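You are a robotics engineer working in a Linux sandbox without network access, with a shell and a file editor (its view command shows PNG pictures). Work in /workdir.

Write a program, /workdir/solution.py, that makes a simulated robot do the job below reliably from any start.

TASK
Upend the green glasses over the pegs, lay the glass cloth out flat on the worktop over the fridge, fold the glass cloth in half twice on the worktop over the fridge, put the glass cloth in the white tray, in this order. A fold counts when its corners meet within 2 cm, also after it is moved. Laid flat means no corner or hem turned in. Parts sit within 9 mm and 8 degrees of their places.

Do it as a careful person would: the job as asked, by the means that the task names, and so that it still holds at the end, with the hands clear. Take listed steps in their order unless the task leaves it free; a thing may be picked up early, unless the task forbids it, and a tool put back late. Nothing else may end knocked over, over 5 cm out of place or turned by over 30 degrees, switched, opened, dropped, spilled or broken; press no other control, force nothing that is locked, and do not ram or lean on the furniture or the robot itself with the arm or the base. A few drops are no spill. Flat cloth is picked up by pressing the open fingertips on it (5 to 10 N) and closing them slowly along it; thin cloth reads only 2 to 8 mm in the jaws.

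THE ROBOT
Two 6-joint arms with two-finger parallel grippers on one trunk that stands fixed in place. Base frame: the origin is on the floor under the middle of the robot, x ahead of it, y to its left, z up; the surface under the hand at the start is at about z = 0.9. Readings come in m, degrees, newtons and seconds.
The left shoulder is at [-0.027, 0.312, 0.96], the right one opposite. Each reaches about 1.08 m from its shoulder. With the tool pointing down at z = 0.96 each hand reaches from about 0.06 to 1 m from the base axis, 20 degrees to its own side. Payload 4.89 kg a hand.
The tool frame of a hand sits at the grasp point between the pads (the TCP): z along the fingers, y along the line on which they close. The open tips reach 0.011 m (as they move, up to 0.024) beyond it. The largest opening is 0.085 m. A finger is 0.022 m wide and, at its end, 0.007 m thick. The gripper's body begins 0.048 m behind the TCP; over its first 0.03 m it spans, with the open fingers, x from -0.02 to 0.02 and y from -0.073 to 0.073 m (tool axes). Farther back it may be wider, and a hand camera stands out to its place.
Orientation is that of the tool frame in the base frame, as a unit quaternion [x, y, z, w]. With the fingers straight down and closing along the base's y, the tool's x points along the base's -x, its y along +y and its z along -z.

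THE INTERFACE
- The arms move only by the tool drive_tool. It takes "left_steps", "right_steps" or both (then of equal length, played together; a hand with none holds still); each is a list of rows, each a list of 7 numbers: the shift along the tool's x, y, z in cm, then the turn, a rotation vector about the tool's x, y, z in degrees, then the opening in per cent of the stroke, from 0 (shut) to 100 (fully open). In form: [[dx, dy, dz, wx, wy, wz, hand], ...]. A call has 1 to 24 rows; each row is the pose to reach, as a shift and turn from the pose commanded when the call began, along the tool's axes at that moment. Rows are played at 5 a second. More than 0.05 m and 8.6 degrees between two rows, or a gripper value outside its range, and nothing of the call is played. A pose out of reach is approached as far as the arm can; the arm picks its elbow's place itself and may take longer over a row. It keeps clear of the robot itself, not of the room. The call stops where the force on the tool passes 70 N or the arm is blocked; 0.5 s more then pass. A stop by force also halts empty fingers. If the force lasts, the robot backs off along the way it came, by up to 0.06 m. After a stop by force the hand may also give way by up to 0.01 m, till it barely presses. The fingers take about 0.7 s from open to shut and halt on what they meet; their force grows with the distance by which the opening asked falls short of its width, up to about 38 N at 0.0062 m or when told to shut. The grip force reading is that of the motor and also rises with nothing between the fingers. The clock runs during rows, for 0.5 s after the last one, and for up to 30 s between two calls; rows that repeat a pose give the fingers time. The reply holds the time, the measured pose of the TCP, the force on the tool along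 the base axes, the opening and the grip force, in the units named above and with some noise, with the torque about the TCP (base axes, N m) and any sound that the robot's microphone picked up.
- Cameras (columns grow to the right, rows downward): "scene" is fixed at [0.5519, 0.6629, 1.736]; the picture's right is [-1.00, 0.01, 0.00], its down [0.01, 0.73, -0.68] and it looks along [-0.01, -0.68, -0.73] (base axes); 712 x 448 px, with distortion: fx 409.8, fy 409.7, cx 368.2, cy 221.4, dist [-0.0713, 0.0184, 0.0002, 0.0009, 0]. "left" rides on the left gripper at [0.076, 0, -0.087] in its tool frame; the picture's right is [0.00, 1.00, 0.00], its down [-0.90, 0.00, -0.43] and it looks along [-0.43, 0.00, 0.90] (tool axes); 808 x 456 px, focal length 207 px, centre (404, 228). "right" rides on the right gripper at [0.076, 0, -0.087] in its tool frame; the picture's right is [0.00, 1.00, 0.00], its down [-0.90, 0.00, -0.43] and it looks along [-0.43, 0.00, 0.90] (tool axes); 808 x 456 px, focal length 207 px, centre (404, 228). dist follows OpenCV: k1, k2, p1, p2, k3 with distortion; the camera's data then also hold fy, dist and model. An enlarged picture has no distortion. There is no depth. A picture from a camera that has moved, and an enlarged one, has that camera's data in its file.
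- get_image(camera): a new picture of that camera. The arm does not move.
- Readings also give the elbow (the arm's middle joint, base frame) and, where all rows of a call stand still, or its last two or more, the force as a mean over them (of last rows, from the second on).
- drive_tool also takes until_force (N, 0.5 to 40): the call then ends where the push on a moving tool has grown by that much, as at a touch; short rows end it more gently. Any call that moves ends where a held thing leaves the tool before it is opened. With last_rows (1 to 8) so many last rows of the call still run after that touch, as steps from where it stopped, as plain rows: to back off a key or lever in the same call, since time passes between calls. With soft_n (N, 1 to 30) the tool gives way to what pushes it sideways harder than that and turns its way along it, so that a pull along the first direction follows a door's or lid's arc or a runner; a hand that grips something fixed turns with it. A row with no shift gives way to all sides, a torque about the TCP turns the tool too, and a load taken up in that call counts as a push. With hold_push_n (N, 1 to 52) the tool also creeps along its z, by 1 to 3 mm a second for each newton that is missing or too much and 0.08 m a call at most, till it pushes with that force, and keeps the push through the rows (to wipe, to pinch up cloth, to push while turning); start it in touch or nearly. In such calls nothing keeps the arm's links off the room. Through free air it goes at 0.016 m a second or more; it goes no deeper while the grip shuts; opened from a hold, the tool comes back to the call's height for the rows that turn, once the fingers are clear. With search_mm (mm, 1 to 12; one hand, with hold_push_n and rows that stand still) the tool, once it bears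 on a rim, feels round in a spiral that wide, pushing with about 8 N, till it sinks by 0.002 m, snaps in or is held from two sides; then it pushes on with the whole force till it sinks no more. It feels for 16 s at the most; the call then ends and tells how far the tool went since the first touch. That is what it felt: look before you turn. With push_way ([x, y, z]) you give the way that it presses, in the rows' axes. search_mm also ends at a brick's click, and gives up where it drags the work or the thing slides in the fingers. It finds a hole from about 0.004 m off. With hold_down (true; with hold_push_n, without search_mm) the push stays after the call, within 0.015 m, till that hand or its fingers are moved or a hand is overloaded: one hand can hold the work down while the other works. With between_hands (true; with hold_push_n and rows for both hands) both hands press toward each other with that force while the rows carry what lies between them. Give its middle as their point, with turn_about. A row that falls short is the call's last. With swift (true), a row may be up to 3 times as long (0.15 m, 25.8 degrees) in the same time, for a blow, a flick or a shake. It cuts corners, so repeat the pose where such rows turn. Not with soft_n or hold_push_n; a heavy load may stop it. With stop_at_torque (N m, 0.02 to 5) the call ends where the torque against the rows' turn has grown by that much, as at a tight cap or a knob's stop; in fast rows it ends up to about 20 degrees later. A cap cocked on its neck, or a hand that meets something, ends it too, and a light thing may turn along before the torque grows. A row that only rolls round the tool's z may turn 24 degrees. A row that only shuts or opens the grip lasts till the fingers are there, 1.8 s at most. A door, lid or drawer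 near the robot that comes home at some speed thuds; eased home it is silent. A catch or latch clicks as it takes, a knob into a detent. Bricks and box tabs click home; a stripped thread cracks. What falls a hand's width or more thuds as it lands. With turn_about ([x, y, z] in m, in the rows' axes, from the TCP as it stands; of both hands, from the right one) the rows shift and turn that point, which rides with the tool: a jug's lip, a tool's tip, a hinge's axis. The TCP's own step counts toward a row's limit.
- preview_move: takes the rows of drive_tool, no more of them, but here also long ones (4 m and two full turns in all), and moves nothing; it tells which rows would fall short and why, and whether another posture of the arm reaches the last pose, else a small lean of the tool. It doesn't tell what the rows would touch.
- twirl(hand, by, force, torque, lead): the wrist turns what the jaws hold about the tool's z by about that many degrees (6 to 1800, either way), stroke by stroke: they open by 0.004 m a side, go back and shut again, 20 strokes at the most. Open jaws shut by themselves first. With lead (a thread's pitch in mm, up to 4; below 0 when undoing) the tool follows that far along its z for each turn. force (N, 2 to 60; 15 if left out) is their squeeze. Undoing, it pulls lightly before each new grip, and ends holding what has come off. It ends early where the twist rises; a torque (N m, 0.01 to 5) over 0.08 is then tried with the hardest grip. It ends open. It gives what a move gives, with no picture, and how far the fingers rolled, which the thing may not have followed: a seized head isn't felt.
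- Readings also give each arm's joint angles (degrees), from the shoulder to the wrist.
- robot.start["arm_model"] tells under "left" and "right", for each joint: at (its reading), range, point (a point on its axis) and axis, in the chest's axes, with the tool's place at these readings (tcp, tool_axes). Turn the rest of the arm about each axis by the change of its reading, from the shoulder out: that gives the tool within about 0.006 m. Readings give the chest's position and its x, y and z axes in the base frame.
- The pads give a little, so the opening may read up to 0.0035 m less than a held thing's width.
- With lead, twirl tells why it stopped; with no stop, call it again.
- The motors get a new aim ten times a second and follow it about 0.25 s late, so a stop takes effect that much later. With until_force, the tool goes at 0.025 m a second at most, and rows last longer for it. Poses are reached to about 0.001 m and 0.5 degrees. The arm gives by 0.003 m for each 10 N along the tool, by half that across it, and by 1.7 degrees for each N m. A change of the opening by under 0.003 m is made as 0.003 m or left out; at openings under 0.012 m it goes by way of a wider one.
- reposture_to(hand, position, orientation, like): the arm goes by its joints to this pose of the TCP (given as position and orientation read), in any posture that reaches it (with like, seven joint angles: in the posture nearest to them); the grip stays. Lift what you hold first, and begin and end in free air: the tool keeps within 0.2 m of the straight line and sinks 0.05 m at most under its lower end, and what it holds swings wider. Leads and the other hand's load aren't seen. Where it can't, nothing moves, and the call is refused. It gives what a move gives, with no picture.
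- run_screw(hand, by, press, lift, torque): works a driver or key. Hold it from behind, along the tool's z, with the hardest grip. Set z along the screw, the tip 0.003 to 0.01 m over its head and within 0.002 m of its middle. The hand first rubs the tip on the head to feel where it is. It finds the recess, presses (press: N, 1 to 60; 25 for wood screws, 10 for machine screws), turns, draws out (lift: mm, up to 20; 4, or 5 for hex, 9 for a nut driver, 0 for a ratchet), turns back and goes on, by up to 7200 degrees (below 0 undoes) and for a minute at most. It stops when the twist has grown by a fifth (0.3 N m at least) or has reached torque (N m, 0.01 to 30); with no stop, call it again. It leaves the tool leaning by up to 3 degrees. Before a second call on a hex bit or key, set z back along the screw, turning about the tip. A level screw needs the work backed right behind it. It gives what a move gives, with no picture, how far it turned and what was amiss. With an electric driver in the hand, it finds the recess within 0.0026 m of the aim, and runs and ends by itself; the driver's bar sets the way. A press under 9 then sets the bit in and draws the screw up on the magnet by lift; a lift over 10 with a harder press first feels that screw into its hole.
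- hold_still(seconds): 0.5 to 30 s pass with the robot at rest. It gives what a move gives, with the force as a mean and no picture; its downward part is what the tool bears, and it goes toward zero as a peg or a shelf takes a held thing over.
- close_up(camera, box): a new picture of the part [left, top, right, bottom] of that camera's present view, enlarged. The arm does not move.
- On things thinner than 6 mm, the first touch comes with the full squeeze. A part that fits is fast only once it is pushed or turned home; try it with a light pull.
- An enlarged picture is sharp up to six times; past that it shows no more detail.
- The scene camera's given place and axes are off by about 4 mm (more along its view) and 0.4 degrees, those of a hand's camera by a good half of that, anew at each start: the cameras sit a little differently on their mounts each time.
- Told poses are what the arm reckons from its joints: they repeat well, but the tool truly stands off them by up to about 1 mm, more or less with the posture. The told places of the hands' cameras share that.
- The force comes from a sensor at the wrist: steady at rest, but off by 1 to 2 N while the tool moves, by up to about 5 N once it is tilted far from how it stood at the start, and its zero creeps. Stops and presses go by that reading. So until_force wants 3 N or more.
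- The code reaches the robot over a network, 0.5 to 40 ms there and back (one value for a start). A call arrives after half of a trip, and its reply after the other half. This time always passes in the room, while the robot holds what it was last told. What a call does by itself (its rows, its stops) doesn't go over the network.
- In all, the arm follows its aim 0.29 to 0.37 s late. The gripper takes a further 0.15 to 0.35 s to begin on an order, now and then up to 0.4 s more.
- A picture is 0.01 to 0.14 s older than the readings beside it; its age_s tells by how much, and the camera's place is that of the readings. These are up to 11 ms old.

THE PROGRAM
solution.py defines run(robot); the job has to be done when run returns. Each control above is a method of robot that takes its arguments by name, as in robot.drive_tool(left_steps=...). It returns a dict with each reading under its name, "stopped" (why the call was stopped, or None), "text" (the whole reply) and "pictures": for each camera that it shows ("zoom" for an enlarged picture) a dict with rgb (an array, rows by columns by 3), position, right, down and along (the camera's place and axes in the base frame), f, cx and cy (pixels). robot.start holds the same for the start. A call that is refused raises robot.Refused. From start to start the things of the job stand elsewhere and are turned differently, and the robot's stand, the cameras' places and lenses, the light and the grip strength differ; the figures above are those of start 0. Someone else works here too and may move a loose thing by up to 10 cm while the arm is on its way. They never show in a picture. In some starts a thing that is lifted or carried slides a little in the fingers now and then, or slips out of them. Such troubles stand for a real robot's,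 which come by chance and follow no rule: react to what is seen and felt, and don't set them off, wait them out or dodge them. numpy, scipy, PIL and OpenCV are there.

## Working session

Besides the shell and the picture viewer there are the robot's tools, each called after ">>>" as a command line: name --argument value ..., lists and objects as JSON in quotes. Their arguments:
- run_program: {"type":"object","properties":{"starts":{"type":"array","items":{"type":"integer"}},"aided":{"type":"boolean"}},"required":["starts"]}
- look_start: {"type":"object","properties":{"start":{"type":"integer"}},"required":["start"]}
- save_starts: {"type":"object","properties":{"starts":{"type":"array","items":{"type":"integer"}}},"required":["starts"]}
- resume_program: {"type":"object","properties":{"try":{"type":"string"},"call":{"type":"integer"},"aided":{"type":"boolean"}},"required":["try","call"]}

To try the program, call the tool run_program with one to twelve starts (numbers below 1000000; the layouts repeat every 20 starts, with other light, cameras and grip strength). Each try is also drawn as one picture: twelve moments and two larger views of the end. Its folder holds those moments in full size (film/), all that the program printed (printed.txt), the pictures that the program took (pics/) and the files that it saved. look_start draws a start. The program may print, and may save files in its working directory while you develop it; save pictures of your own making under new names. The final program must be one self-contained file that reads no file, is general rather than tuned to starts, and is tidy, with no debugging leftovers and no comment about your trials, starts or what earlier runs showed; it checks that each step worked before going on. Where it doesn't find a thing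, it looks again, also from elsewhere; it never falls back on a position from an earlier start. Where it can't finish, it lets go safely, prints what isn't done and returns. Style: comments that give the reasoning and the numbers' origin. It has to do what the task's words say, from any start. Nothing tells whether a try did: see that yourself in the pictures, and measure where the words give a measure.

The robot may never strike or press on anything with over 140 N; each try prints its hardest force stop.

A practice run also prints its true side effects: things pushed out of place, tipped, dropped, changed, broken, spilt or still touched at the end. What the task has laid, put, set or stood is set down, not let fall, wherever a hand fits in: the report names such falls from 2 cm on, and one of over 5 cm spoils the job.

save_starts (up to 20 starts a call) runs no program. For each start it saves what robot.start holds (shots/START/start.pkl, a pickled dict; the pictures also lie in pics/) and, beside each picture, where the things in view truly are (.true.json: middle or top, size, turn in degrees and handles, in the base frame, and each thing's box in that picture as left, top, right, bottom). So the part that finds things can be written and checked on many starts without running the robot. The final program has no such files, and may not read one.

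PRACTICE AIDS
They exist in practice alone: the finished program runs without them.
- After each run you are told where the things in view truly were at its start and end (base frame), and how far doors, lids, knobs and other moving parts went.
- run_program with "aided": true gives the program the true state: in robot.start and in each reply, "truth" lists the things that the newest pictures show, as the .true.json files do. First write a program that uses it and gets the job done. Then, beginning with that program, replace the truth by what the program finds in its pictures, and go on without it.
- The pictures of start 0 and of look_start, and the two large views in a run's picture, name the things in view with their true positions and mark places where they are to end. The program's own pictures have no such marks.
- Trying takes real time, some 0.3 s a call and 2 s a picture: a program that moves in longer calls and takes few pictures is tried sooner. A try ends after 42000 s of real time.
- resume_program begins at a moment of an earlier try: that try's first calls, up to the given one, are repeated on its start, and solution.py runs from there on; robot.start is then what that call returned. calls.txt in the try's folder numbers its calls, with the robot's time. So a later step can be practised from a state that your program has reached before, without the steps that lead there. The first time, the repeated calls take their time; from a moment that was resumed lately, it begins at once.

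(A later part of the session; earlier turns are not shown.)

```bash
cd /workdir && cat src/d_glass.py; cat exp/dev.py; cat exp/e35.py; cat m.sh sh.sh
```

```text
# One hand cannot upend a glass between its neighbours and the wall. So the right hand lifts it by its
# top, the left one takes its middle here and rolls it over, and the right one takes it back by its foot.
# At this height the turning glass and both hands pass over any glass that still stands.
MEETING = Pose([0.55, -0.02, 1.125], down(-70, 52))
UPWARD = -MEETING.R[:, 0]
MEETING_AXES = np.array([MEETING.R[:, 1], np.cross(UPWARD, MEETING.R[:, 1]), UPWARD]).T
# From these two places the right hand's camera sees every rim from nearly above, and the whole board.
GLASS_LOOKOUTS = Pose([0.63, -0.19, 1.23], down()), Pose([0.73, -0.41, 1.21], down())
# 10 mm under the glass's width gives the full squeeze, and little to undo if nothing is there.
GRIP_OPENING = 0.038


def meeting(lean, off=0.0):
    """The right hand at the upper end of the glass whose middle is at the meeting place, or `off` it."""
    return Pose(MEETING.p + UPWARD * (GLASS_HEIGHT / 2 - GRIP_DEPTH + off), MEETING_AXES @ down(0, lean))


def rolled(degrees):
    return Pose(MEETING.p, MEETING.R @ spin(Z, -degrees))


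class GlassWork:
    """Upends the glasses over the pegs."""

    def __init__(self, body):
        self.body, self.board, self.lean = body, None, 0.0
        self.filled, self.standing, self.missed = [], [], []
        self.hub_joints = body.arms["right"].solve(stack([Pose(HUB, down())]), body.joints("right")[None])[0][0]

    @functools.cache
    def approaches(self, post, opening, leans=LEANS):
        return Approaches(self.body.arms["right"], self.hub_joints, post, post[2], opening, leans)

    @staticmethod
    def post(xy, level):
        """A glass as (x, y, top), rounded to 4 mm so that the ways worked out for it serve again after the next look."""
        return (*np.round(xy / 0.004) * 0.004, level + GLASS_HEIGHT)

    def upended(self):
        return [self.post(self.board.peg(j), BOARD_TOP) for j in self.filled]

    def holds(self, side):
        return GRIP_OPENING + 0.003 < self.body.width(side) < 2 * GLASS_RADIUS + 0.006

    def check_hold(self, side):
        if not self.holds(side):
            raise Trouble("the %s hand holds no glass" % side)

    def grip(self, side):
        self.body.jaws(4, **{side: GRIP_OPENING})
        self.check_hold(side)

    def survey(self):
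        """Find the board and the upright glasses, and see that those put on the pegs are there."""
        body, pictures = self.body, []
        body.opening["right"] = 0.0
        for lookout in sorted(GLASS_LOOKOUTS, key=lambda lookout: norm(lookout.p - body.aim["right"].p)):
            body.go(right=lookout)
            pictures.append(body.look("right", [144, 0, 664, 294]))
            dev_glass(body, "survey")  # dev
        self.board = find_board(pictures, self.board)
        if self.board is None:
            raise Trouble("the peg board is not in sight")
        self.standing = find_glasses(pictures, self.board)
        self.filled = [j for j in self.filled if not seen_bare(pictures, self.board.peg(j))]
        print("   seen", mm(self.board.middle), round(self.board.yaw, 1), *map(mm, self.standing), self.filled)  # dev

    def take(self, xy, yaw):
        """Lift a glass by its top, looking twice on the way down in case it has been moved."""
        body, R = self.body, down(yaw, self.lean)
        body.opening["right"] = TAKE_OPENING
        for height in (CARRY, TABLE + GLASS_HEIGHT + 0.05):
            body.go(right=Pose(at(xy, height), R))
            seen = find_rim(body.look("right"), xy)
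            dev_glass(body, "hover")  # dev
            # If two surveys in a row find it at the same place, it is the near look that errs.
            if seen is None and all(norm(xy - place) > 0.006 for place in self.missed):
                self.missed.append(xy)
                raise Trouble("the glass is no longer where it stood")
            # From low down a leaning hand sees the rim too flatly to place it better.
            xy = seen if height == CARRY and seen is not None else xy
        on = Pose(at(xy, TABLE + GLASS_HEIGHT - GRIP_DEPTH), R)
        if body.play(body.tracks({"right": [on]}, 0.01), until_force=6):
            raise Trouble("the fingers met something above the glass")
        self.grip("right")
        body.go(right=[on.shifted(0.02 * Z), Pose(at(xy, CARRY), R), Pose(HUB, down(0, self.lean))])
        self.check_hold("right")

    def turn_over(self, new_lean):
        body, lean = self.body, self.lean
        body.go(right=[meeting(lean, 0.03), meeting(lean)])
        body.go(step=0.025, left=MEETING)
        self.grip("left")
        body.jaws(right=TAKE_OPENING)
        body.go(right=[meeting(lean, 0.09), meeting(new_lean, 0.09)])
        body.go(turn=15, left=[rolled(90), rolled(180)])
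        self.check_hold("left")
        body.look("right"); dev_glass(body, "rolled")  # dev
        body.go(step=0.02, right=meeting(new_lean))
        self.grip("right")
        self.lean = new_lean
        body.jaws(left=TAKE_OPENING)
        body.go(left=rolled(180).back(0.12))
        body.go(turn=15, left=[rolled(90).back(0.12), MEETING.back(0.12)])
        body.go(right=meeting(new_lean, 0.03))

    def hover(self, xy, level):
        """Carry the held glass over a place, with the hand turned so that it will have room down there."""
        others = [self.post(place, TABLE) for place in self.standing] + self.upended()
        yaw = self.approaches(self.post(xy, level), LEAVE_OPENING, (self.lean,)).best(others)[2]
        self.body.go(right=Pose(at(xy, CARRY), down(yaw, self.lean)))
        self.check_hold("right")

    def set_down(self, level):
        """Lower the held glass till it touches; let go only if it then stands on this level."""
        body, over, seat = self.body, self.body.aim["right"], level + GLASS_HEIGHT - GRIP_DEPTH
        touched = body.play(body.tracks({"right": [Pose(at(over.p, seat - 0.03), over.R)]}, 0.005), until_force=5)
        print("   seat", round(1000 * (body.pose("right").p[2] - seat)), body.force("right"), bool(touched))  # dev
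        self.check_hold("right")
        # The glass may have slid up to 3 cm in the fingers; a touch above that is a peg's head.
        stands = bool(touched) and body.pose("right").p[2] < seat + 0.03
        if stands:
            body.jaws(right=LEAVE_OPENING)
        body.go(right=over)
        return stands

    def put(self, peg):
        """Set the glass over a peg, looking on the way in case the board has been moved."""
        body = self.body
        for _ in range(4):
            body.go(right=Pose(HUB, down(0, self.lean)))
            board, pictures = self.board, [body.look("right")]
            dev_glass(body, "hub")  # dev
            self.hover(board.peg(peg), BOARD_TOP)
            self.board = find_board(pictures + [body.look("right")], board)
            dev_glass(body, "over peg")  # dev
            if self.board is board and self.set_down(BOARD_TOP):
                self.filled.append(peg)
                return
        raise Trouble("the glass does not go over its peg")

    def recover(self, xy):
        """After a mishap: get both hands clear, and put a glass that is still held back on the worktop."""
        body = self.body
        body.note(body.robot.hold_still(seconds=0.5))
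        held = [side for side in SIDES if body.opening[side] == GRIP_OPENING and self.holds(side)]
        if "right" not in held:
            body.jaws(right=TAKE_OPENING)
            body.go(right=Pose(at(body.aim["right"].p, CARRY), body.aim["right"].R))
        if held == ["left"]:
            body.go(step=0.02, left=[Pose([0.55, 0.25, z], down(110)) for z in (1.1, TABLE + GLASS_RADIUS + 0.002)])
        body.jaws(left=TAKE_OPENING)
        if norm(body.aim["left"].p - MEETING.back(0.12).p) > 0.05:
            body.go(left=body.aim["left"].back(0.12))
        body.go(left=[rolled(90).back(0.12), MEETING.back(0.12)])
        if "right" in held:
            body.go(right=[Pose(at(body.aim["right"].p, CARRY), body.aim["right"].R), Pose(HUB, down(0, self.lean))])
            self.hover(xy, TABLE)
            if not self.set_down(TABLE):
                raise Trouble("the glass cannot be set down")

    def upend_one(self):
        free = [j for j in range(len(PEG_STEPS)) if j not in self.filled]
        glasses = [self.post(xy, TABLE) for xy in self.standing]
        pegs = [self.post(self.board.peg(j), BOARD_TOP) for j in free]
        takes = [self.approaches(post, TAKE_OPENING) for post in glasses]
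        puts = [self.approaches(post, LEAVE_OPENING) for post in pegs]
        i, j = plan_order(takes, puts, glasses, pegs, self.upended())
        others = glasses[:i] + glasses[i + 1:] + self.upended()
        (_, gap, yaw, lean), new_lean = takes[i].best(others), puts[j].best(others)[3]
        print("glass", mm(self.standing[i]), round(gap, 3), yaw, lean, "peg", free[j], np.array(puts[j].best(others)[1:]))  # dev
        xy, self.lean = self.standing.pop(i), lean
        try:
            self.take(xy, yaw)
            self.turn_over(new_lean)
            self.put(free[j])
        except Trouble as trouble:
            say("glass:", str(trouble)[:60])  # dev
            self.recover(xy)

    def upend_all(self):
        body = self.body
        body.opening["left"] = TAKE_OPENING
        body.go(left=[Pose([0.45, 0.2, 1.22], down(-30, 20)), MEETING.back(0.12)])
        for _ in range(14):
            self.survey()
            if not self.standing or len(self.filled) == len(PEG_STEPS):
                break
            self.upend_one()
        body.go(left=[Pose([0.45, 0.2, 1.22], down(-30, 20)), LOOKOUTS["left"]])


import pickle
np.set_printoptions(precision=3, suppress=True, linewidth=200)
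def mm(p): return '('+','.join(f'{v*1000:.0f}' for v in p)+')'
def things(r):
    T=r.get('truth',[]); return T['things'] if isinstance(T,dict) else T
def dev(b,n='',crops=()):
    for s in crops: b.look(s,[264,160,544,318])
    if 'truth' in b.last: b.note(b.robot.get_image(camera='scene'))
    t=[t for t in things(b.last) if t['name']=='glass cloth']
    print(f"{b.last['time']:.0f} {n}",*[f"{s[0].upper()}{mm(b.fingertips(s)-TABLE*Z)}w{b.width(s)*1000:.1f}" for s in SIDES],*(['T',t[0]['lies_open'],*[mm(np.array(c)-TABLE*Z) for c in t[0]['own_corners']],gaps(t[0]['own_corners'])] if t else []))
def gaps(C):
    C=np.array(C); d=lambda i,j: round(1000*norm(C[i]-C[j]))
    return f"G {d(0,1)} {d(3,2)} all {max(d(i,j) for i in range(4) for j in range(i))}" if max(d(0,1),d(3,2))<100 else ''
def peek(b,S,which=range(4)):
    for e in [S.ends[i] for i in which]:
        s='left' if e.p[1]>.04 else 'right'; u,v=S.pictures[SIDES.index(s)].pixels(at(e.p+.025*e.inward,TABLE))*500/808+SURVEY_BOXES[s][:2]
        u,v=np.clip(u,70,738),np.clip(v,40,416); b.look(s,[u-68,v-38,u+68,v+38])
def dev_sheet(b,S):
    print('   S',round(S.area/.44/.32,3),mm(S.sides),*[f"{mm(c.p)}{c.heading:.0f}{'L' if c.long_first else 'S'}{c.free*1000:.0f}" for c in S.corners]); dev(b,'survey')
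def resumed(robot):
    if 'arm_model' not in robot.start:
        s=pickle.load(open('/workdir/shots/0/start.pkl','rb'))
        robot.start={**s,**robot.hold_still(seconds=0.5)}
    b=Body(robot); b.note(robot.get_image(camera='scene')); return b
class FakeTray:
    middle=np.array([.454,-.483]); yaw=-1
    def covers(s,xy,m): return (np.abs(xy[...,0]-.454)<.1325+m)&(np.abs(xy[...,1]+.483)<.1+m)
POSTS0=[(.817,-.118,1.056),(.838,-.186,1.056),(.862,-.252,1.056)]
import json,builtins
LOG=open('log.txt','w'); _tr=open('truth.jsonl','w')
def print(*a): builtins.print(*a,file=LOG,flush=True)
def say(*a): builtins.print(*a,flush=True); print(*a)
def dev_glass(b,n):
    T=things(b.last); _tr.write(json.dumps(dict(n=n,t=b.last['time'],things=[t for t in T if 'juice' in t['name'] or 'peg' in t['name'] or t['name']=='white tray'],L=[b.pose('left').p.tolist(),b.pose('left').R.tolist(),b.width('left')],R=[b.pose('right').p.tolist(),b.pose('right').R.tolist(),b.width('right')]))+'\n'); _tr.flush()
    s='left' if n=='rolled' else 'right'; P=b.pose(s)
    G=sorted([t for t in T if 'juice' in t['name']],key=lambda t:norm(np.array(t['centre'])-P.p))
    print(f"{b.last['time']:.0f} {n} w {b.width('left')*1000:.0f} {b.width('right')*1000:.0f}",*([mm(P.R.T@(np.array(G[0]['centre'])-P.p)),'tilt',G[0]['tilt']] if G and n!='survey' else []))

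import os,re
def start_number(robot):
    m=re.search(r'start(\d+)',os.getcwd()+' '+os.path.realpath('log.txt'))
    if m: return int(m.group(1))
    b=[t for t in things(robot.start) if t['name']=='peg board'][0]['centre']
    B=[[t for c in ('scene','right') for t in json.load(open(f'/workdir/shots/{s}/pics/000_{c}.true.json'))['things'] if t['name']=='peg board'][0]['centre'] for s in range(20)]
    return int(np.linalg.norm(np.array(B)-b,axis=1).argmin())
import traceback
def run(robot):
    b=Body(robot); G=GlassWork(b); n=start_number(robot); VARIANT['rounds']=6
    tray=find_tray([Picture(robot.start['pictures']['right'])])
    try:
        G.upend_all(); print('filled',len(G.filled),len(G.standing))
        W=ClothWork(b,tray,G.upended())
        print('== flat'); S=W.lay_flat()
        print('== fold1'); W.fold(S,1); S=W.survey(); peek(b,S,(2,3)); W.turn(S,-90,.06); S=W.survey()
        print('== fold2'); W.fold(S,2); S=W.survey(); peek(b,S,(2,3))
        print('== tray'); W.turn(S,180 if S.depth>S.width else -90,-.03); S=W.survey(); W.put_in_tray(S)
    except Exception as e:
        say('TROUBLE',repr(e)[:100],round(b.last['time'])); print(traceback.format_exc()[-900:]); print(b.last['text'][:300]); dev(b,'trouble')
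#!/bin/bash
cd /workdir; ./mk.sh exp/dev.py "$@"
#!/bin/bash
# sh.sh [cols scale fields]: log and zoom montage of the newest run
cd /workdir; R=$(ls -d runs/* | tail -1); echo $R; cut -c1-170 $R/log.txt | sed 's/survey L([^)]*)w[0-9.]* R([^)]*)w[0-9.]* /s /' | grep -v "^   S "
cd $R/pics; python3 ../../../mont.py ../../../v/a.png ${1:-4} ${2:-0.42} $(echo $(ls *_zoom.png) | cut -d' ' -f${3:-1-})
```

```bash
cd /workdir && sed -n 1,290p src/e_cloth.py
```

```text
# The cloth, measured flat; and where it is worked on: on the worktop over the fridge (x 0.32 to 0.82,
# y -0.24 to 0.36), as far from the peg board's side as the reach of both hands allows.
CLOTH_LENGTH, CLOTH_WIDTH = 0.44, 0.32
HANGING = np.array([0.5, 0.05, 0.36])
WORKTOP = Map((FRONT_EDGE + 0.005, 0.83), (-0.58, 0.39))
LOOKOUTS = {"left": Pose([0.57, 0.21, 1.26], down()), "right": Pose([0.56, -0.23, 1.25], down())}
ASIDE = Pose([0.45, -0.3, 1.2], down(45))
SURVEY_BOXES = {"left": [104, 0, 604, 282], "right": [204, 0, 704, 282]}

# Two ways to take a corner, as (the hand's turn against the diagonal, depth along it, opening).
# Closed along the diagonal, the jaws raise a pleat from which the cloth hangs smooth, and which they can
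# draw out again on the bare worktop. Closed across it, they fold the corner into a little fin and take
# all its layers; the tip stays at the fingers' edge, where it can be placed on other cloth.
PLEAT, BUNCH, PINCH_PUSH = (90, 0.042, 0.052), (0, 0.026, 0.066), 7
VARIANT = {"rounds": 9}  # dev
# Empty jaws read 0. A fresh pinch under 1.4 mm has only the hem's rim and will not last.
HOLDS_CLOTH, GOOD_PINCH = 0.0008, 0.0014
# A hem that juts 18 mm over the worktop's edge droops by only 6 mm, so a finger gets under it. The
# jaws take it 22 mm inside its corners, pointing 35 degrees forward: more, and the elbows fold up.
OVERHANG, GRIP_INSIDE, SCOOP_TILT = 0.018, 0.022, 35
# Pressed with 9 N, the cloth follows the fingers to within 3 mm.
SHOVE_PUSH, SHOVE_LAG = 9, 0.003
SLACK = {1: 0.004, 2: 0.010}
SIGNS = {"left": 1, "right": -1}


class Hem:
    """Two hands that hold the ends of an edge and move as one.

    `line` is the heading from the right hand to the left one, `twists` are the hands' yaws against it.
    """

    def __init__(self, grips, twists, leans=None):
        across = grips["left"] - grips["right"]
        self.middle, self.half = (grips["left"] + grips["right"]) / 2, norm(across) / 2
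        self.line = 90 + wrapped(bearing(across) - 90)
        self.twists, self.leans = twists, leans or dict.fromkeys(SIDES, 0.0)

    def poses(self, middle, height, line=90.0, tilt=0.0, half=None):
        """Both hands, with their fingertips this high over the worktop; `tilt` leans them forward for reach."""
        return {side: fingertips_at(at(middle, TABLE + height) + sign * (half or self.half) * heading(line),
                                    spin(Y, -tilt) @ down(line + self.twists[side], self.leans[side]))
                for side, sign in zip(SIDES, (1, -1))}


def by_side(stations):
    return {side: [station[side] for station in stations] for side in stations[0]}


def lower_finger_at(place, R, opening):
    """The pose that puts the tip of a tilted hand's lower pad there."""
    return fingertips_at(place + opening / 2 * R[:, 1] * np.sign(R[2, 1]), R, opening)


class ClothWork:
    """Spreads the cloth, folds it twice and lays it in the tray."""

    def __init__(self, body, tray, posts):
        self.body, self.tray, self.posts = body, tray, posts
        self.last_held, self.missed = [], []

    # Looking

    def withdraw(self):
        """Both hands to their lookouts, each turning the way round that leaves the most room."""
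        body, options = self.body, []
        for turns in itertools.product((0, 180), repeat=2):
            ways = {}
            for side, turn in zip(SIDES, turns):
                raised = body.aim[side].shifted(max(0.0, TABLE + 0.14 - body.aim[side].p[2]) * Z)
                halfway = raised.toward(LOOKOUTS[side], 0.5)
                ways[side] = [raised, Pose(halfway.p, spin(Z, turn) @ halfway.R), LOOKOUTS[side]]
            options.append((min(body.room(ways, 0.03, self.posts), 0.01) - sum(turns) * 1e-5, len(options), ways))
        body.opening.update(left=0.0, right=0.0)
        body.go(**max(options)[2])

    def survey(self):
        """Look at the worktop with both hands' cameras."""
        body = self.body
        self.withdraw()
        pictures = [body.look(side, SURVEY_BOXES[side]) for side in SIDES]
        self.tray = find_tray(pictures[1:], self.tray)
        outline = pale_outline(pictures, WORKTOP, self.tray.covers(WORKTOP.xy, 0.035))
        if outline is None:
            raise Trouble("the cloth is not in sight")
        sheet = Sheet(outline, pictures)
        dev_sheet(body, sheet)  # dev
        return sheet

    def sharpened(self, corner, pictures, reach):
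        """The corner with its tip as near pictures show it, or None if it is not within reach of its old place."""
        area = Map.around(corner.p + 0.02 * corner.inward, reach + 0.05)
        outline = pale_outline(pictures, area, self.tray.covers(area.xy, 0.012))
        if outline is None:
            return None
        seen = outline[np.argmin(outline @ corner.inward)]
        print("   tip", mm(corner.p), mm(seen))  # dev
        return corner.moved(seen) if norm(seen - corner.p) < reach else None

    # Gripping

    @staticmethod
    def approach(corner, yaw, grip):
        """Two places to look at a corner from, far enough apart to tell glare from cloth, and the way down on it."""
        _, depth, opening = grip
        return [fingertips_at(at(corner.p + inside * corner.inward, TABLE + height), down(yaw), opening)
                for inside, height in ((depth - 0.05, 0.14), (depth + 0.006, 0.085), (depth, 0.025), (depth, 0.006))]

    def pinch(self, corners, yaws, grip, first_reach=0.025):
        """Look at the corners from close by, then press the open fingers down and close them slowly."""
        body, opening = self.body, grip[2]
        for reach in (first_reach, 0.05, 0.05):
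            pictures = {side: [] for side in corners}
            body.opening.update(dict.fromkeys(corners, opening))
            for station in (0, 1):
                body.go(**{side: self.approach(corner, yaws[side], grip)[station] for side, corner in corners.items()})
                for side in corners:
                    pictures[side].insert(0, body.look(side))
            seen = {side: self.sharpened(corner, pictures[side], reach) for side, corner in corners.items()}
            if None in seen.values():
                self.missed += [corners[side].p for side in seen if seen[side] is None]
                raise Trouble("a corner of the cloth is not where it was")
            corners = seen
            body.go(**{side: self.approach(corner, yaws[side], grip)[2:] for side, corner in corners.items()})
            self.work_jaws(corners, [opening] * 4 + [*np.arange(opening - 0.006, 0.011, -0.006), 0, 0], PINCH_PUSH)
            dev(body, "pinched")  # dev
            corners = {side: corner for side, corner in corners.items() if body.width(side) < GOOD_PINCH}
            if not corners:
                return
            self.work_jaws(corners, np.linspace(0.012, opening, 6), 3)
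            body.go(**{side: body.aim[side].shifted(0.06 * Z) for side in corners})
        self.missed += [corner.p for corner in corners.values()]
        raise Trouble("the fingers do not catch the cloth")

    def hopeless(self, corner):
        """Whether two tries at this place have come to nothing."""
        return sum(norm(corner.p - place) < 0.015 for place in self.missed) >= 2

    def work_jaws(self, sides, openings, push=None):
        """Move the jaws while the fingertips stay at their height, or keep pressing with `push`."""
        body = self.body
        tracks = {side: [(body.aim[side].back(tip(opening) - tip(body.opening[side])), opening) for opening in openings]
                  for side in sides}
        stopped = body.play(tracks, **({"hold_push_n": push} if push else {}))
        if stopped:
            raise Trouble(stopped)

    def holds(self, side):
        return self.body.opening[side] == 0 and HOLDS_CLOTH < self.body.width(side) < 0.025

    def check_hold(self):
        if not all(map(self.holds, SIDES)):
            raise Trouble("the cloth is not in the fingers")

    def carry(self, stations, step=0.03):
        self.body.go(step=step, **by_side(stations))
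        self.check_hold()

    def stretch(self, hem, middle, height, longest, tilt=0.0):
        """Part the hands till the edge pulls; ease it by the 3 mm that each hand runs on after that."""
        body = self.body
        body.play(body.tracks(by_side([hem.poses(middle, height, tilt=tilt, half=longest / 2)]), 0.0022), until_force=3)
        self.check_hold()
        hem.half = norm(body.fingertips("left") - body.fingertips("right")) / 2 - 0.003
        print("   span", round(2 * hem.half, 3), body.force("left"), body.force("right"))  # dev

    def let_go(self, opening=0.045):
        self.work_jaws(SIDES, [*np.linspace(0.012, opening, 4), opening, opening])
        self.body.go(step=0.025, **{side: self.body.aim[side].shifted(0.07 * Z) for side in SIDES})

    # Laying out flat

    def slide(self, sheet):
        """Press on the heap and draw it toward the worktop's middle: the corners that trail behind come open.

        Beyond about 0.24 m, half the cloth's diagonal, they would be drawn together again.
        """
        body, shift = self.body, np.array([0.49, 0.04]) - sheet.middle
        way, far = unit(shift), min(norm(shift), 0.24)
        start = sheet.middle - 0.03 * way + (0.05, 0)
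        R = down(90 + wrapped(2 * (bearing(way) - 90)) / 2)
        body.opening["right"] = STROKE
        body.go(left=Pose([0.45, 0.42, 1.22], down()),
                right=[fingertips_at(at(start, TABLE + up), R, STROKE) for up in (0.17, 0.025)])
        lengths = [0] * 7 + [*np.linspace(0.02, far, 12), far]
        body.play({"right": [(body.aim["right"].shifted(length * at(way, 0)), STROKE) for length in lengths]}, hold_push_n=3)

    def plan_hold(self, pairs, grip):
        """Of the ways to take a pair of corners, hang the cloth from them and drape it, the best one that has room.

        pairs holds (merit, a, b), where a's first edge leads to b.
        """
        options = []
        for (merit, a, b), left_holds_a, flips in itertools.product(pairs, (True, False), itertools.product((0, 180), repeat=2)):
            turn = abs(wrapped(bearing(a.p - b.p) + (-90 if left_holds_a else 90)))
            if turn < 120:
                # With its camera outside the corner a hand sees the tip best.
                options.append((merit - sum(flips) / 900 - turn / 400, a, b, left_holds_a, flips))
        for _, a, b, left_holds_a, flips in sorted(options, key=lambda option: -option[0]):
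            corners = dict(zip(SIDES, (a, b) if left_holds_a else (b, a)))
            yaws = {side: wrapped(corners[side].heading + grip[0] + flip) for side, flip in zip(SIDES, flips)}
            hem = Hem({side: corner.p + grip[1] * corner.inward for side, corner in corners.items()}, {})
            if hem.half < 0.09:
                continue
            for side, corner, back in zip(SIDES, corners.values(), (180, 0)):
                hem.twists[side] = yaws[side] - hem.line - wrapped(corner.edge(corner is a) + back - hem.line)
            rise = [hem.poses(hem.middle + share * (HANGING[:2] - hem.middle), up * HANGING[2], hem.line + turn * (90 - hem.line))
                    for share, up, turn in ((0, 0.17, 0), (0.5, 0.45, 0.1), (0.8, 0.72, 0.55), (1, 1, 1))]
            onward = by_side(rise + self.draping(hem, CLOTH_WIDTH)[::3])
            ways = {side: self.approach(corners[side], yaws[side], grip)[::3] + onward[side] for side in SIDES}
            room = self.body.room(ways, grip[2], self.posts)
            if room > 0.012 and self.body.in_reach(ways, grip[2]):
                print("   option", left_holds_a, flips, round(hem.line), round(room, 3))  # dev
                return corners, yaws, hem, rise
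        return None

    def neighbours(self, sheet):
        """Pairs of open corners that seem to share an edge, with their merits."""
        pairs = []
        for a, b in itertools.permutations([c for c in sheet.corners if c.free > 0.03 and not self.hopeless(c)], 2):
            way = unit(b.p - a.p)
            facing = heading(a.edge(True))[:2] @ way - heading(b.edge(False))[:2] @ way
            # Neighbours are mirror images of each other. A long edge leaves less to hang, and what
            # is still amiss lies along the edge that was not held last.
            near = norm(b.p - a.p) < 0.025 + (CLOTH_LENGTH if a.long_first else CLOTH_WIDTH)
            if near and facing > (1.85 if a.long_first == b.long_first else -0.5):
                again = sum(norm(corner.p - place) < 0.08 for corner in (a, b) for place in self.last_held)
                pairs.append((facing + a.long_first + 40 * min(a.free, b.free, 0.06) - 0.7 * again, a, b))
        return pairs

    def far_ends(self, sheet):
        """Pairs of spurs far apart. Hung from any two corners, even opposite ones, the cloth bares the other two."""
        spurs = [spur for spur in sheet.spurs() if not self.hopeless(spur)]
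        worth = {spur: 4 * (spur.free - 0.03) + 0.2 * any(norm(spur.p - corner.p) < 0.02 for corner in sheet.corners)
                 - 0.15 * any(norm(spur.p - place) < 0.08 for place in self.last_held) for spur in spurs}
        return [(10 * (norm(b.p - a.p) + worth[a] + worth[b]), a, b) for a, b in itertools.combinations(spurs, 2)
                if norm(b.p - a.p) + worth[a] + worth[b] > 0.25]

    @staticmethod
    def draping(hem, drop):
        """The way on which cloth that hangs this far is laid toward the robot, till the hands are past the front edge.

        A hem that lands curled under stays so, for cloth clings to cloth; so it is first drawn along
        while it barely touches, and then laid down at 45 degrees.
        """
        start = min(0.28 + drop, 0.68)
        return [hem.poses((x, HANGING[1]), up, tilt=tilt) for x, up, tilt in (
            (start, drop, 200 * (start - 0.55)), (start - 0.1, drop - 0.08, 10), (0.305, 0.05, 0), (0.26, 0.008, 0))]

    def drape(self, hem):
        """Lay the hanging cloth with its held corners in front of the worktop, where they uncurl once let go.

        Then it is shoved back, and the worktop's edge smooths them.
        """
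        # The span tells which edge is held.
        drop = CLOTH_WIDTH if hem.half > 0.15 else CLOTH_LENGTH
        self.carry(self.draping(hem, drop))
        dev(self.body, "laid")  # dev
        self.last_held = [self.body.fingertips(side)[:2] + (0.09, 0) for side in SIDES]
        self.let_go()
        dev(self.body, "let go")  # dev
        middle = np.array([0.13 + drop, HANGING[1]])
        presses = {side: (middle + (0, sign * max(hem.half - 0.03, 0.09)), -90 * sign) for side, sign in SIGNS.items()}
        self.shove(presses, middle, [(middle + (0.11, 0), 0)])

    def spread(self, pairs, grip):
        """Hang the cloth from two corners and drape it over the worktop. False if no pair has room."""
        plan = self.plan_hold(pairs, grip)
        if plan is None:
            return False
        corners, yaws, hem, rise = plan
        self.pinch(corners, yaws, grip)
        self.carry(rise)
        self.stretch(hem, HANGING[:2], HANGING[2], 0.5)
        dev(self.body, "hang")  # dev
        self.drape(hem)
        return True

    @staticmethod
    def trail(side, yaw):
        """The ways on which one hand draws the hanging cloth out along the worktop, while the other keeps aside."""
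        sign = 1 if side == "left" else -1
        R = down(wrapped(180 * round((yaw + 90 * sign) / 180) - 90 * sign))
        return {side: [fingertips_at(at(xy, TABLE + height), R) for xy, height in (((0.45, -0.08 * sign), 0.4), ((0.5, 0.29 * sign), 0.007))],
                SIDES[sign > 0]: [Pose([0.45, -0.42 * sign, 1.22], down())]}

    def lay_trail(self, side):
        ways = self.trail(side, bearing(-self.body.aim[side].R[:, 0]))
```

```bash
cd /workdir && sed -n 290,520p src/e_cloth.py
```

```text
        ways = self.trail(side, bearing(-self.body.aim[side].R[:, 0]))
        self.body.go(**{other: way for other, way in ways.items() if other != side})
        self.body.go(**{side: ways[side]})
        self.last_held = [self.body.fingertips(side)[:2]]
        self.work_jaws([side], np.linspace(0.012, 0.045, 5))

    def draw_out(self, sheet):
        """Lift a heap by one spur and trail it out: what hangs lowest is always a corner."""
        for spur, side, flip in itertools.product(sheet.spurs(), SIDES, (0, 180)):
            yaw = wrapped(spur.heading + flip)
            ways, lift = self.trail(side, yaw), fingertips_at(at(spur.p, TABLE + 0.15), down(yaw))
            ways[side][:0] = self.approach(spur, yaw, BUNCH)[::3] + [lift]
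            if not self.hopeless(spur) and self.body.room(ways, BUNCH[2], self.posts) > 0.012:
                self.body.go(**{other: way for other, way in ways.items() if other != side})
                self.pinch({side: spur}, {side: yaw}, BUNCH)
                self.body.go(**{side: lift})
                return self.lay_trail(side)
        self.slide(sheet)

    def put_down(self):
        """After a mishap: lay down whatever the hands still hold, and let go."""
        body = self.body
        body.note(body.robot.hold_still(seconds=0.5))
        holding = [side for side in SIDES if self.holds(side)]
        if not holding:
            return
        middle = np.mean([body.fingertips(side) for side in holding], 0)
        if len(holding) == 1 and middle[2] > TABLE + 0.12:
            return self.lay_trail(holding[0])
        if middle[2] > TABLE + 0.04:
            # Drawn along while it sinks, the cloth lands stretched out and not in a heap.
            shift = at((0.66 if middle[0] < 0.55 else 0.42, np.clip(middle[1], 0.0, 0.12)), TABLE + 0.012) - middle
            body.play(body.tracks({side: [body.aim[side].shifted(shift * (1, 1, side in holding))] for side in SIDES}))
        body.jaws(**dict.fromkeys(holding, 0.04))

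    def lay_flat(self):
        for _ in range(VARIANT["rounds"]):
            sheet = self.survey()
            if sheet.is_flat():
                return sheet
            try:
                if sheet.middle[1] < -0.15 or sheet.outline[:, 1].min() < -0.33:
                    self.slide(sheet)
                elif not (self.spread(self.neighbours(sheet), PLEAT) or self.spread(self.far_ends(sheet), BUNCH)):
                    self.draw_out(sheet)
            except Trouble as trouble:
                print("   mishap", trouble)  # dev
                self.put_down()
        raise Trouble("the cloth does not come flat")

    # Shoving

    def press(self, sides):
        """Let the open hands sink till they bear on the cloth."""
        for _ in range(3):
            self.work_jaws(sides, [STROKE] * 6, SHOVE_PUSH)
            if all(self.body.force(side)[2] > SHOVE_PUSH / 2 for side in sides):
                return
        raise Trouble("the fingers do not reach the cloth")

    def shove(self, presses, pivot, way):
        """Press open fingertips on the cloth and slide it: its layers cling together better than to the wood.

        presses holds each hand's place and yaw; `way` lists where the cloth's point `pivot` goes, and its turn there.
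        """
        body = self.body

        def hands(place, turn, level):
            R = spin(Z, turn)
            return {side: fingertips_at(at(place, level[side]) + R @ at(xy - pivot, 0), R @ down(yaw), STROKE)
                    for side, (xy, yaw) in presses.items()}

        body.opening.update(dict.fromkeys(presses, STROKE))
        body.go(**by_side([hands(pivot, 0, dict.fromkeys(presses, TABLE + up)) for up in (0.07, 0.014)]))
        self.press(presses)
        steps = [np.r_[pivot, 0.0]]
        for place, turn in way:
            change = np.r_[place, turn] - steps[-1]
            count = math.ceil(max(norm(change[:2]) / 0.012, abs(change[2]) / (10 - 2.5 * len(presses)), 2))
            steps += list(steps[-1] + np.linspace(0, change, count + 1)[1:])
        for part in np.array_split(steps[1:] + steps[-1:], math.ceil(len(steps) / 24)):
            level = {side: body.fingertips(side)[2] for side in presses}
            tracks = by_side([hands(step[:2], step[2], level) for step in part])
            stopped = body.play({side: [(pose, STROKE) for pose in tracks[side]] for side in presses}, hold_push_n=SHOVE_PUSH)
            if stopped:
                raise Trouble(stopped)
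        dev(body, "shoved")  # dev
        body.go(**{side: body.aim[side].shifted(0.07 * Z) for side in presses})

    def shove_hem(self, ends, goal):
        """Slide the cloth till the middle of its near hem, from ends["right"] to ends["left"], lies square at `goal`."""
        middle, across = (ends["left"] + ends["right"]) / 2, ends["left"] - ends["right"]
        line, half = bearing(across), norm(across) / 2
        inside = middle + 0.09 * heading(line - 90)[:2]
        if half > 0.13:
            presses = {side: (inside + sign * (half - 0.06) * unit(across), line + 90 + 90 * sign) for side, sign in SIGNS.items()}
        else:
            presses = {"left": (inside, line - 90)}
            self.body.go(right=ASIDE)
        self.shove(presses, middle, [(goal, wrapped(90 - line))])

    def jut(self, ends, y, leans):
        """Shove the near hem over the worktop's edge; gives the places of its ends, and the cameras' errors along x."""
        body, goal, half = self.body, np.array([FRONT_EDGE - OVERHANG, y]), norm(ends["left"] - ends["right"]) / 2
        for _ in range(2):
            self.shove_hem(ends, goal + SHOVE_LAG * unit(goal - (ends["left"] + ends["right"]) / 2))
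            body.opening.update(left=STROKE, right=STROKE)
            body.go(**{side: fingertips_at(at((FRONT_EDGE + 0.005, y + sign * (half - GRIP_INSIDE)), TABLE + 0.08),
                                           down(-90 * sign, max(leans[side], 0)), STROKE) for side, sign in SIGNS.items()})
            seen = {side: find_overhang(body.look(side, [224, 90, 584, 293]), goal + (0, sign * half), sign)
                    for side, sign in SIGNS.items()}
            if None in seen.values():
                raise Trouble("the hem does not lie over the worktop's edge")
            ends, errors = [{side: seen[side][i] for side in SIDES} for i in (0, 1)]
            dev(body, f"edge {mm(errors.values())} {mm(ends['left'])} {mm(ends['right'])}")  # dev
            if all(abs(end[0] - goal[0]) < 0.007 for end in ends.values()):
                break
        return ends, errors

    # Folding

    def scoop(self, ends, leans):
        """Take the jutting hem by its faces at both ends and draw it taut."""
        body = self.body
        grips = {side: np.array([FRONT_EDGE - 0.004, ends[side][1] - sign * GRIP_INSIDE]) for side, sign in SIGNS.items()}
        hem = Hem(grips, {"left": -180, "right": 0}, leans)
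        axes = {side: pose.R for side, pose in hem.poses(hem.middle, 0, tilt=SCOOP_TILT).items()}

        def fingers(back, up, opening=STROKE):
            return {side: lower_finger_at(at(grips[side] - (back, 0), TABLE + up), axes[side], opening) for side in SIDES}

        # The lower fingers sink in front of the hem, go under it and lift it, 4 mm clear of the edge.
        body.go(**by_side([fingers(0.031, 0.025), fingers(0.031, -0.01)]))
        body.go(step=0.012, **by_side([fingers(0.021, -0.031), fingers(0.005, -0.031)]))
        body.go(step=0.006, **by_side([fingers(0.004, 0), fingers(0, 0.004)]))
        openings = [*np.arange(STROKE - 0.008, 0.012, -0.008), 0, 0, 0]
        body.play({side: [(fingers(0, 0.004, opening)[side], opening) for opening in openings] for side in SIDES})
        dev(body, "scooped")  # dev
        self.check_hold()
        self.carry([hem.poses(hem.middle + (0.015, 0), 0.04, tilt=20)], 0.02)
        self.stretch(hem, hem.middle + (0.015, 0), 0.04, 2 * hem.half + 0.06, 20)
        return hem

    def slip_out(self, opening, by):
        """Open with the lower finger at rest, and draw the fingers out from under the hem."""
        body = self.body
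        lower = {side: body.aim[side].back(-tip(0)) for side in SIDES}
        body.play({side: [(lower_finger_at(pose.p, pose.R, opening), opening)] * 3 for side, pose in lower.items()})
        body.go(step=0.008, **{side: body.aim[side].shifted(by) for side in SIDES})
        body.go(**{side: body.aim[side].shifted(0.08 * Z) for side in SIDES})

    def fold(self, sheet, layers):
        """Bring the near hem over the top onto the far one."""
        body, width, length = self.body, sheet.width, sheet.depth
        # A wide hem has to lie about the robot's middle, for the elbows' sake. The far hem is drawn back
        # to where the hands, tilted over it at the end, are in reach and clear of the glasses.
        y, far = 0.085 - 0.16 * width, 0.385 + 0.44 * length
        leans = dict.fromkeys(SIDES, -8 if width > 0.35 else 0 if width > 0.2 else 12)
        ends, errors = self.jut(sheet.near_ends(), y, leans)
        hem = self.scoop(ends, leans)
        free, goal, line = length - 0.015, np.array([far, hem.middle[1]]), 90.0

        def over(back, up, tilt):
            return hem.poses(goal - back * heading(line - 90)[:2], up, line, tilt)

        # Drawn along at a quarter of its length over the worktop, the cloth trails by 0.9 of that length.
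        self.carry([over(0.9 * free, 0.25 * free, 5)], 0.015)
        dev(body, "drawn")  # dev
        # From here on the hands keep just as far from the crease-to-be as the upper half is long.
        self.carry([over(0.695 * free, 0.373 * free, 8), over(0.485 * free, 0.508 * free, 0)], 0.02)
        lying = {}
        for side, sign in SIGNS.items():
            guess = Corner(goal + (0, sign * width / 2), -135 * sign)
            lying[side] = self.sharpened(guess, [body.look_at(side, guess.p)], 0.05)
        if None in lying.values():
            raise Trouble("the cloth's far corners are not in sight")
        # Each hand ends as far short of its far corner as the hem it holds has jutted out.
        places = {side: lying[side].p - (errors[side] + FRONT_EDGE - ends[side][0] + SLACK[layers], 0) for side in SIDES}
        goal, line = (places["left"] + places["right"]) / 2, bearing(places["left"] - places["right"])
        dev(body, "apex")  # dev
        self.carry([over(0.288 * free, 0.356 * free, -15), over(0.007, 0.04, -35)], 0.02)
        self.carry([over(0.002, 0.009 + 0.003 * layers, -45)], 0.01)
        dev(body, "down")  # dev
        self.slip_out(0.024, (0.035, 0, 0.012))
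        dev(body, "released")  # dev

    def turn(self, sheet, degrees, y):
        """Turn the folded cloth on the worktop, so that it lies square with its long axis pointing ahead."""
        half, axis = max(sheet.sides) / 2, sheet.yaw + (90 if sheet.width > sheet.depth else 0)
        if half > 0.18:
            presses = {side: (sheet.middle + sign * (half - 0.065) * heading(axis)[:2], axis) for side, sign in SIGNS.items()}
        else:
            presses = {"left": (sheet.middle, axis - 90)}
            self.body.go(right=ASIDE)
        self.shove(presses, sheet.middle, [((max(FRONT_EDGE + half + 0.02, 0.45), y), degrees - sheet.yaw)])

    # Into the tray

    def put_in_tray(self, sheet):
        """Carry the packet by the edge with its loose corners, and lay it in from the tray's far end.

        The wall is right beside the tray, so both hands lean away from it.
        """
        body, tray = self.body, self.tray
        leans = {"left": 24, "right": 0}
        hem = self.scoop(self.jut(sheet.near_ends(), -0.06, leans)[0], leans)
        free = max(sheet.sides) - 0.015
        goal = tray.middle - (free / 2 - 0.0075) * tray.axes[0] + 0.004 * tray.axes[1]

        def over(ahead, up, tilt):
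            return hem.poses(goal + ahead * tray.axes[0], up, 90 + tray.yaw, tilt)

        self.carry([hem.poses(hem.middle + (0.05, 0), 0.13, tilt=15), hem.poses(hem.middle + (0.15, -0.03), free + 0.06, tilt=15)])
        dev(body, "hanging")  # dev
        hem.leans = {"left": 40, "right": -27}
        self.carry([hem.poses((0.52, -0.3), free + 0.06, tilt=25), over(free + 0.012, free + 0.055, 35)])
        dev(body, "over")  # dev
        self.carry([over(free + 0.012, free + 0.02, 35), over(0.6 * free, 0.7 * free, 35), over(0.03, 0.06, 25)], 0.02)
        dev(body, "sinking")  # dev
        self.carry([over(0, 0.016, 20)], 0.01)
        dev(body, "laid")  # dev
        self.slip_out(0.03, (-0.018, 0, 0.016))
        body.go(left=[body.aim["left"].shifted([0, 0.2, 0.1]), Pose([0.45, 0.15, 1.2], down())])
        body.go(right=[Pose([0.5, -0.4, 1.15], down(60)), Pose([0.54, -0.45, 1.15], down())])
        body.look("right", [204, 20, 604, 245])  # dev
        dev(body, "end")  # dev
```

```bash
cd /workdir && ls -d runs/050* && for d in runs/050*; do echo "== $d"; sed -n '/== flat/,$p' $d/log.txt | cut -c1-210 | head -24; done | head -150
```

```text
runs/050_start44
runs/050_start45
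runs/050_start46
runs/050_start47
runs/050_start48
runs/050_start49
runs/050_start50
runs/050_start51
runs/050_start52
runs/050_start53
runs/050_start54
runs/050_start58
== runs/050_start44
== flat
   S 0.236 (129,229,139,230) (360,-346)37L32
327 survey L(569,210,333)w0.0 R(560,-230,326)w0.0 T 0.28 (364,-347,1) (594,-360,3) (588,-198,1) (357,-215,1) 
   dent 7 -18
   S 0.421 (174,261,195,263) (426,-303)84L99 (633,-144)157S85 (634,-49)166L32
341 survey L(569,209,333)w0.0 R(560,-230,325)w0.0 T 0.45 (429,-302,1) (636,-143,3) (637,-48,2) (373,-167,1) 
   dent 42 -58
   option False (0, 180) 39 0.06
   tip (633,-144) (635,-141)
   tip (426,-303) (423,-299)
353 pinched L(598,-130,1)w2.9 R(428,-258,2)w2.0 T 0.45 (434,-273,1) (610,-137,1) (641,-43,3) (373,-168,1) 
   span 0.34 [ 0.5 -1.4 -0.4] [0.1 1.4 0. ]
365 hang L(500,223,360)w2.4 R(500,-123,359)w2.0 T 0.2 (501,-124,343) (510,228,357) (481,284,123) (485,-149,116) 
370 laid L(260,219,9)w2.4 R(260,-122,9)w2.0 T 0.75 (261,-123,-7) (270,224,5) (429,285,1) (477,-146,1) 
374 let go L(260,219,79)w45.1 R(260,-122,78)w45.1 T 0.24 (266,83,-894) (235,240,-877) (261,53,-842) (251,-130,-898) 
382 shoved L(558,190,-1)w86.5 R(558,-90,0)w86.0 T 0.24 (266,83,-894) (235,240,-877) (261,53,-842) (251,-130,-898) 
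TROUBLE Trouble('the cloth is not in sight') 388
Traceback (most recent call last):
  File "solution.py", line 1516, in run
    print('== flat'); S=W.lay_flat()
                        ~~~~~~~~~~^^
  File "solution.py", line 1273, in lay_flat
    sheet = self.survey()
  File "solution.py", line 1033, in survey
== runs/050_start45
== flat
   S 0.246 (136,226,153,226) (363,-346)42L35 (590,-348)135S90
316 survey L(572,209,335)w0.0 R(559,-230,324)w0.0 T 0.28 (364,-347,1) (594,-361,3) (588,-199,1) (357,-215,1) 
   dent 6 -18
   S 0.433 (174,266,206,264) (422,-292)80L96 (633,-130)158S82 (634,-31)164L35
329 survey L(571,208,335)w0.0 R(561,-231,324)w0.0 T 0.47 (425,-298,1) (637,-133,3) (638,-32,2) (373,-158,1) 
   dent 27 -54
   option False (0, 180) 40 0.056
   tip (633,-130) (633,-130)
   tip (422,-292) (422,-294)
346 pinched L(594,-115,1)w2.1 R(431,-254,1)w2.1 T 0.45 (433,-269,1) (613,-123,3) (640,-30,2) (373,-158,1) 
   span 0.347 [-0.1 -1.1  0.1] [-0.1  2.4 -0.5]
359 hang L(501,226,360)w2.1 R(500,-127,360)w2.1 T 0.17 (505,-117,337) (515,235,337) (471,310,121) (497,-122,81) 
364 laid L(257,223,9)w2.1 R(258,-124,9)w2.1 T 0.81 (272,-122,-11) (278,235,-2) (462,319,1) (523,-116,1) 
369 let go L(258,224,80)w45.2 R(258,-124,79)w45.2 T 0.66 (272,-161,-79) (287,245,-153) (443,319,1) (519,-115,1) 
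376 shoved L(560,194,1)w85.7 R(559,-93,0)w86.4 T 0.98 (322,-170,3) (283,252,-42) (556,318,1) (626,-113,1) 
   S 0.892 (433,304,432,248) (323,-167)59S90 (622,-112)137L86 (554,317)-127S71
382 survey L(569,209,336)w0.0 R(559,-230,326)w0.0 T 0.98 (323,-171,3) (286,253,-43) (556,318,1) (627,-113,1) 
   dent 8 -16
   option False (0, 180) 100 0.047
   tip (554,317) (551,316)
   tip (622,-112) (625,-113)
397 pinched L(525,282,1)w5.5 R(595,-83,1)w2.5 T 0.95 (337,-165,3) (280,260,-27) (537,298,1) (608,-95,1) 
   span 0.365 [ 0.1 -4.   0.8] [ 0.1  5.5 -0.3]
== runs/050_start46
== flat
   S 0.231 (130,224,141,229) (368,-345)42L34
321 survey L(570,209,335)w0.0 R(561,-229,327)w0.0 T 0.28 (364,-347,1) (594,-361,3) (588,-199,1) (357,-215,1) 
   dent 9 -18
   S 0.436 (177,268,203,271) (431,-299)83L91 (637,-126)162S81 (633,-32)162L34
334 survey L(571,210,335)w0.0 R(560,-231,323)w0.0 T 0.46 (431,-300,1) (638,-126,3) (635,-32,2) (373,-161,1) 
   dent 30 -53
   option False (0, 180) 42 0.083
   tip (637,-126) (637,-124)
   tip (431,-299) (430,-297)
346 pinched L(597,-110,1)w2.8 R(435,-256,1)w2.1 T 0.45 (437,-274,1) (616,-120,2) (639,-29,2) (373,-161,1) 
   span 0.34 [-0.1 -2.2  0.1] [ 0.2  2.5 -1.2]
359 hang L(500,223,360)w2.8 R(500,-124,361)w2.1 T 0.2 (520,-127,352) (511,230,343) (514,297,127) (502,-132,89) 
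364 laid L(260,223,8)w2.8 R(260,-121,7)w1.8 T 0.8 (281,-123,-2) (274,232,-2) (468,307,1) (507,-132,1) 
370 let go L(260,223,78)w45.5 R(260,-120,77)w44.8 T 0.65 (286,-149,-105) (278,264,-139) (461,309,1) (498,-129,1) 
377 shoved L(560,190,1)w85.8 R(559,-90,0)w86.1 T 0.98 (298,-160,1) (280,268,-29) (569,306,1) (605,-128,1) 
   S 0.865 (433,295,435,251) (604,-127)135L89 (567,306)-128S90
382 survey L(565,210,332)w0.0 R(559,-229,322)w0.0 T 0.99 (298,-160,1) (276,268,-27) (569,306,1) (606,-128,1) 
   dent 7 -14
   option False (0, 180) 95 0.047
   tip (567,306) (568,306)
   tip (604,-127) (600,-127)
393 pinched L(542,273,1)w1.0 R(572,-97,1)w2.4 T 0.97 (309,-159,1) (278,272,-11) (551,286,1) (588,-110,1) 
   tip (568,306) (573,303)
== runs/050_start47
== flat
   S 0.236 (126,225,143,230) (367,-345)40L34
356 survey L(570,210,334)w0.0 R(560,-229,326)w0.0 T 0.28 (364,-347,1) (594,-360,3) (588,-198,1) (357,-215,1) 
   dent 5 -18
   S 0.458 (176,266,209,270) (436,-306)87L102 (640,-137)162S79
369 survey L(570,209,334)w0.0 R(559,-231,324)w0.0 T 0.48 (436,-304,1) (641,-134,3) (634,-32,2) (363,-163,1) 
   dent 32 -60
   option False (0, 180) 41 0.076
   tip (640,-137) (639,-131)
   tip (436,-306) (435,-301)
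381 pinched L(598,-120,0)w2.4 R(437,-260,1)w0.0 T 0.47 (437,-271,1) (617,-126,3) (637,-28,2) (363,-163,1) 
   tip (435,-301) (429,-303)
394 pinched L(598,-120,0)w2.4 R(432,-262,1)w2.1 T 0.48 (431,-281,1) (617,-126,3) (637,-28,2) (363,-163,1) 
   span 0.337 [ 0.3 -2.1  0.1] [-0.3  2.9 -0.2]
407 hang L(500,221,360)w2.4 R(500,-122,360)w2.1 T 0.21 (494,-123,343) (516,236,341) (486,284,125) (484,-148,117) 
412 laid L(260,221,8)w2.4 R(260,-119,9)w2.1 T 0.7 (256,-121,-6) (282,237,8) (434,288,1) (449,-144,1) 
416 let go L(260,221,78)w45.1 R(260,-119,79)w45.1 T 0.51 (285,-155,-161) (292,263,-173) (432,292,1) (442,-147,1) 
423 shoved L(561,188,0)w85.8 R(560,-89,0)w85.8 T 0.87 (275,-161,-49) (285,262,-63) (539,290,1) (552,-146,1) 
   S 0.73 (424,241,434,217) (309,-154)46S89 (551,-149)130L84 (536,286)-132S89
429 survey L(567,209,332)w0.0 R(558,-230,322)w0.0 T 0.85 (279,-162,-52) (288,262,-64) (539,290,1) (552,-146,1) 
   dent 4 -13
   option False (0, 180) 92 0.047
   tip (536,286) (535,289)
   tip (551,-149) (550,-144)
== runs/050_start48
== flat
   S 0.236 (132,219,143,226) (369,-344)37L32
318 survey L(571,210,335)w0.0 R(559,-229,324)w0.0 T 0.28 (364,-347,1) (594,-360,3) (588,-198,1) (357,-215,1) 
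   dent 7 -18
   S 0.429 (173,271,186,267) (425,-304)83L97 (639,-134)163S73
330 survey L(570,209,336)w0.0 R(560,-230,326)w0.0 T 0.46 (428,-306,1) (641,-132,3) (636,-53,2) (373,-166,1) 
   dent 31 -62
   option False (0, 180) 40 0.082
   tip (639,-134) (639,-132)
   tip (425,-304) (427,-302)
342 pinched L(600,-120,1)w2.5 R(432,-261,1)w1.9 T 0.45 (435,-277,1) (616,-124,1) (642,-49,2) (374,-167,1) 
   span 0.353 [ 0.2 -2.   0.3] [0.  1.8 1. ]
355 hang L(500,230,360)w1.9 R(500,-129,359)w1.9 T 0.17 (517,-131,343) (508,251,352) (471,312,126) (487,-122,81) 
360 laid L(258,228,9)w1.9 R(260,-128,9)w1.9 T 0.8 (277,-131,-8) (266,248,2) (451,325,1) (522,-110,1) 
364 let go L(258,228,79)w45.3 R(260,-128,79)w45.0 T 0.64 (276,-147,-95) (294,263,-156) (442,326,1) (505,-109,1) 
373 shoved L(559,196,1)w85.6 R(559,-96,1)w85.9 T 0.97 (306,-157,4) (292,266,-46) (551,324,1) (612,-107,1) 
   S 0.864 (438,304,435,238) (309,-157)51S91 (610,-109)135L89 (552,324)-132S39
378 survey L(567,212,332)w0.0 R(560,-231,322)w0.0 T 0.97 (307,-157,4) (290,266,-47) (551,324,1) (612,-107,1) 
   dent 7 -15
   option False (0, 0) 99 0.046
   tip (552,324) (550,321)
   tip (610,-109) (609,-106)
394 pinched L(523,290,1)w7.1 R(580,-77,1)w2.5 T 0.95 (320,-151,4) (279,275,-30) (533,308,1) (595,-88,1) 
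   span 0.364 [ 0.2 -4.   0.1] [0.8 4.3 0.3]
== runs/050_start49
== flat
   S 0.258 (135,225,162,227) (367,-344)37L33 (593,-357)135S89
316 survey L(570,210,336)w0.0 R(561,-228,326)w0.0 T 0.28 (364,-347,1) (594,-360,3) (588,-198,1) (357,-215,1) 
   dent 7 -18
   S 0.455 (173,261,214,275) (430,-300)85L97 (638,-142)155S92 (334,-157)-7S51
329 survey L(570,209,336)w0.0 R(560,-230,327)w0.0 T 0.49 (430,-306,1) (638,-145,3) (636,-21,5) (361,-168,1) 
   dent 39 -62
   option False (0, 180) 39 0.084
   tip (638,-142) (634,-143)
   tip (430,-300) (427,-302)
341 pinched L(597,-125,0)w2.3 R(431,-261,1)w2.0 T 0.48 (436,-277,1) (615,-135,2) (637,-19,5) (361,-168,1) 
   span 0.342 [ 0.5 -2.4 -0.3] [-0.5  2.2 -0.5]
354 hang L(500,223,360)w2.0 R(500,-124,360)w2.0 T 0.19 (511,-117,342) (515,232,338) (492,296,127) (485,-131,87) 
359 laid L(261,221,7)w2.0 R(260,-123,8)w2.0 T 0.79 (278,-122,-5) (284,234,-2) (467,304,1) (511,-132,1) 
363 let go L(261,221,77)w45.2 R(260,-123,77)w44.9 T 0.64 (286,-156,-105) (290,253,-150) (451,304,1) (498,-132,1) 
370 shoved L(560,191,-0)w85.5 R(559,-91,1)w86.1 T 0.98 (299,-168,3) (294,257,-45) (559,304,1) (605,-131,1) 
   S 0.856 (435,296,433,246) (605,-128)135L89 (561,302)-131S66
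375 survey L(565,210,332)w0.0 R(559,-229,323)w0.0 T 0.98 (299,-168,3) (292,257,-45) (560,304,1) (605,-130,1) 
   dent 9 -14
   option False (0, 180) 96 0.047
   tip (561,302) (557,302)
   tip (605,-128) (602,-130)
389 pinched L(530,269,1)w5.6 R(573,-99,1)w2.0 T 0.96 (312,-163,2) (287,266,-28) (541,283,1) (587,-111,1) 
   span 0.368 [ 0.1 -3.3  0. ] [-0.3  2.7 -0.5]
```

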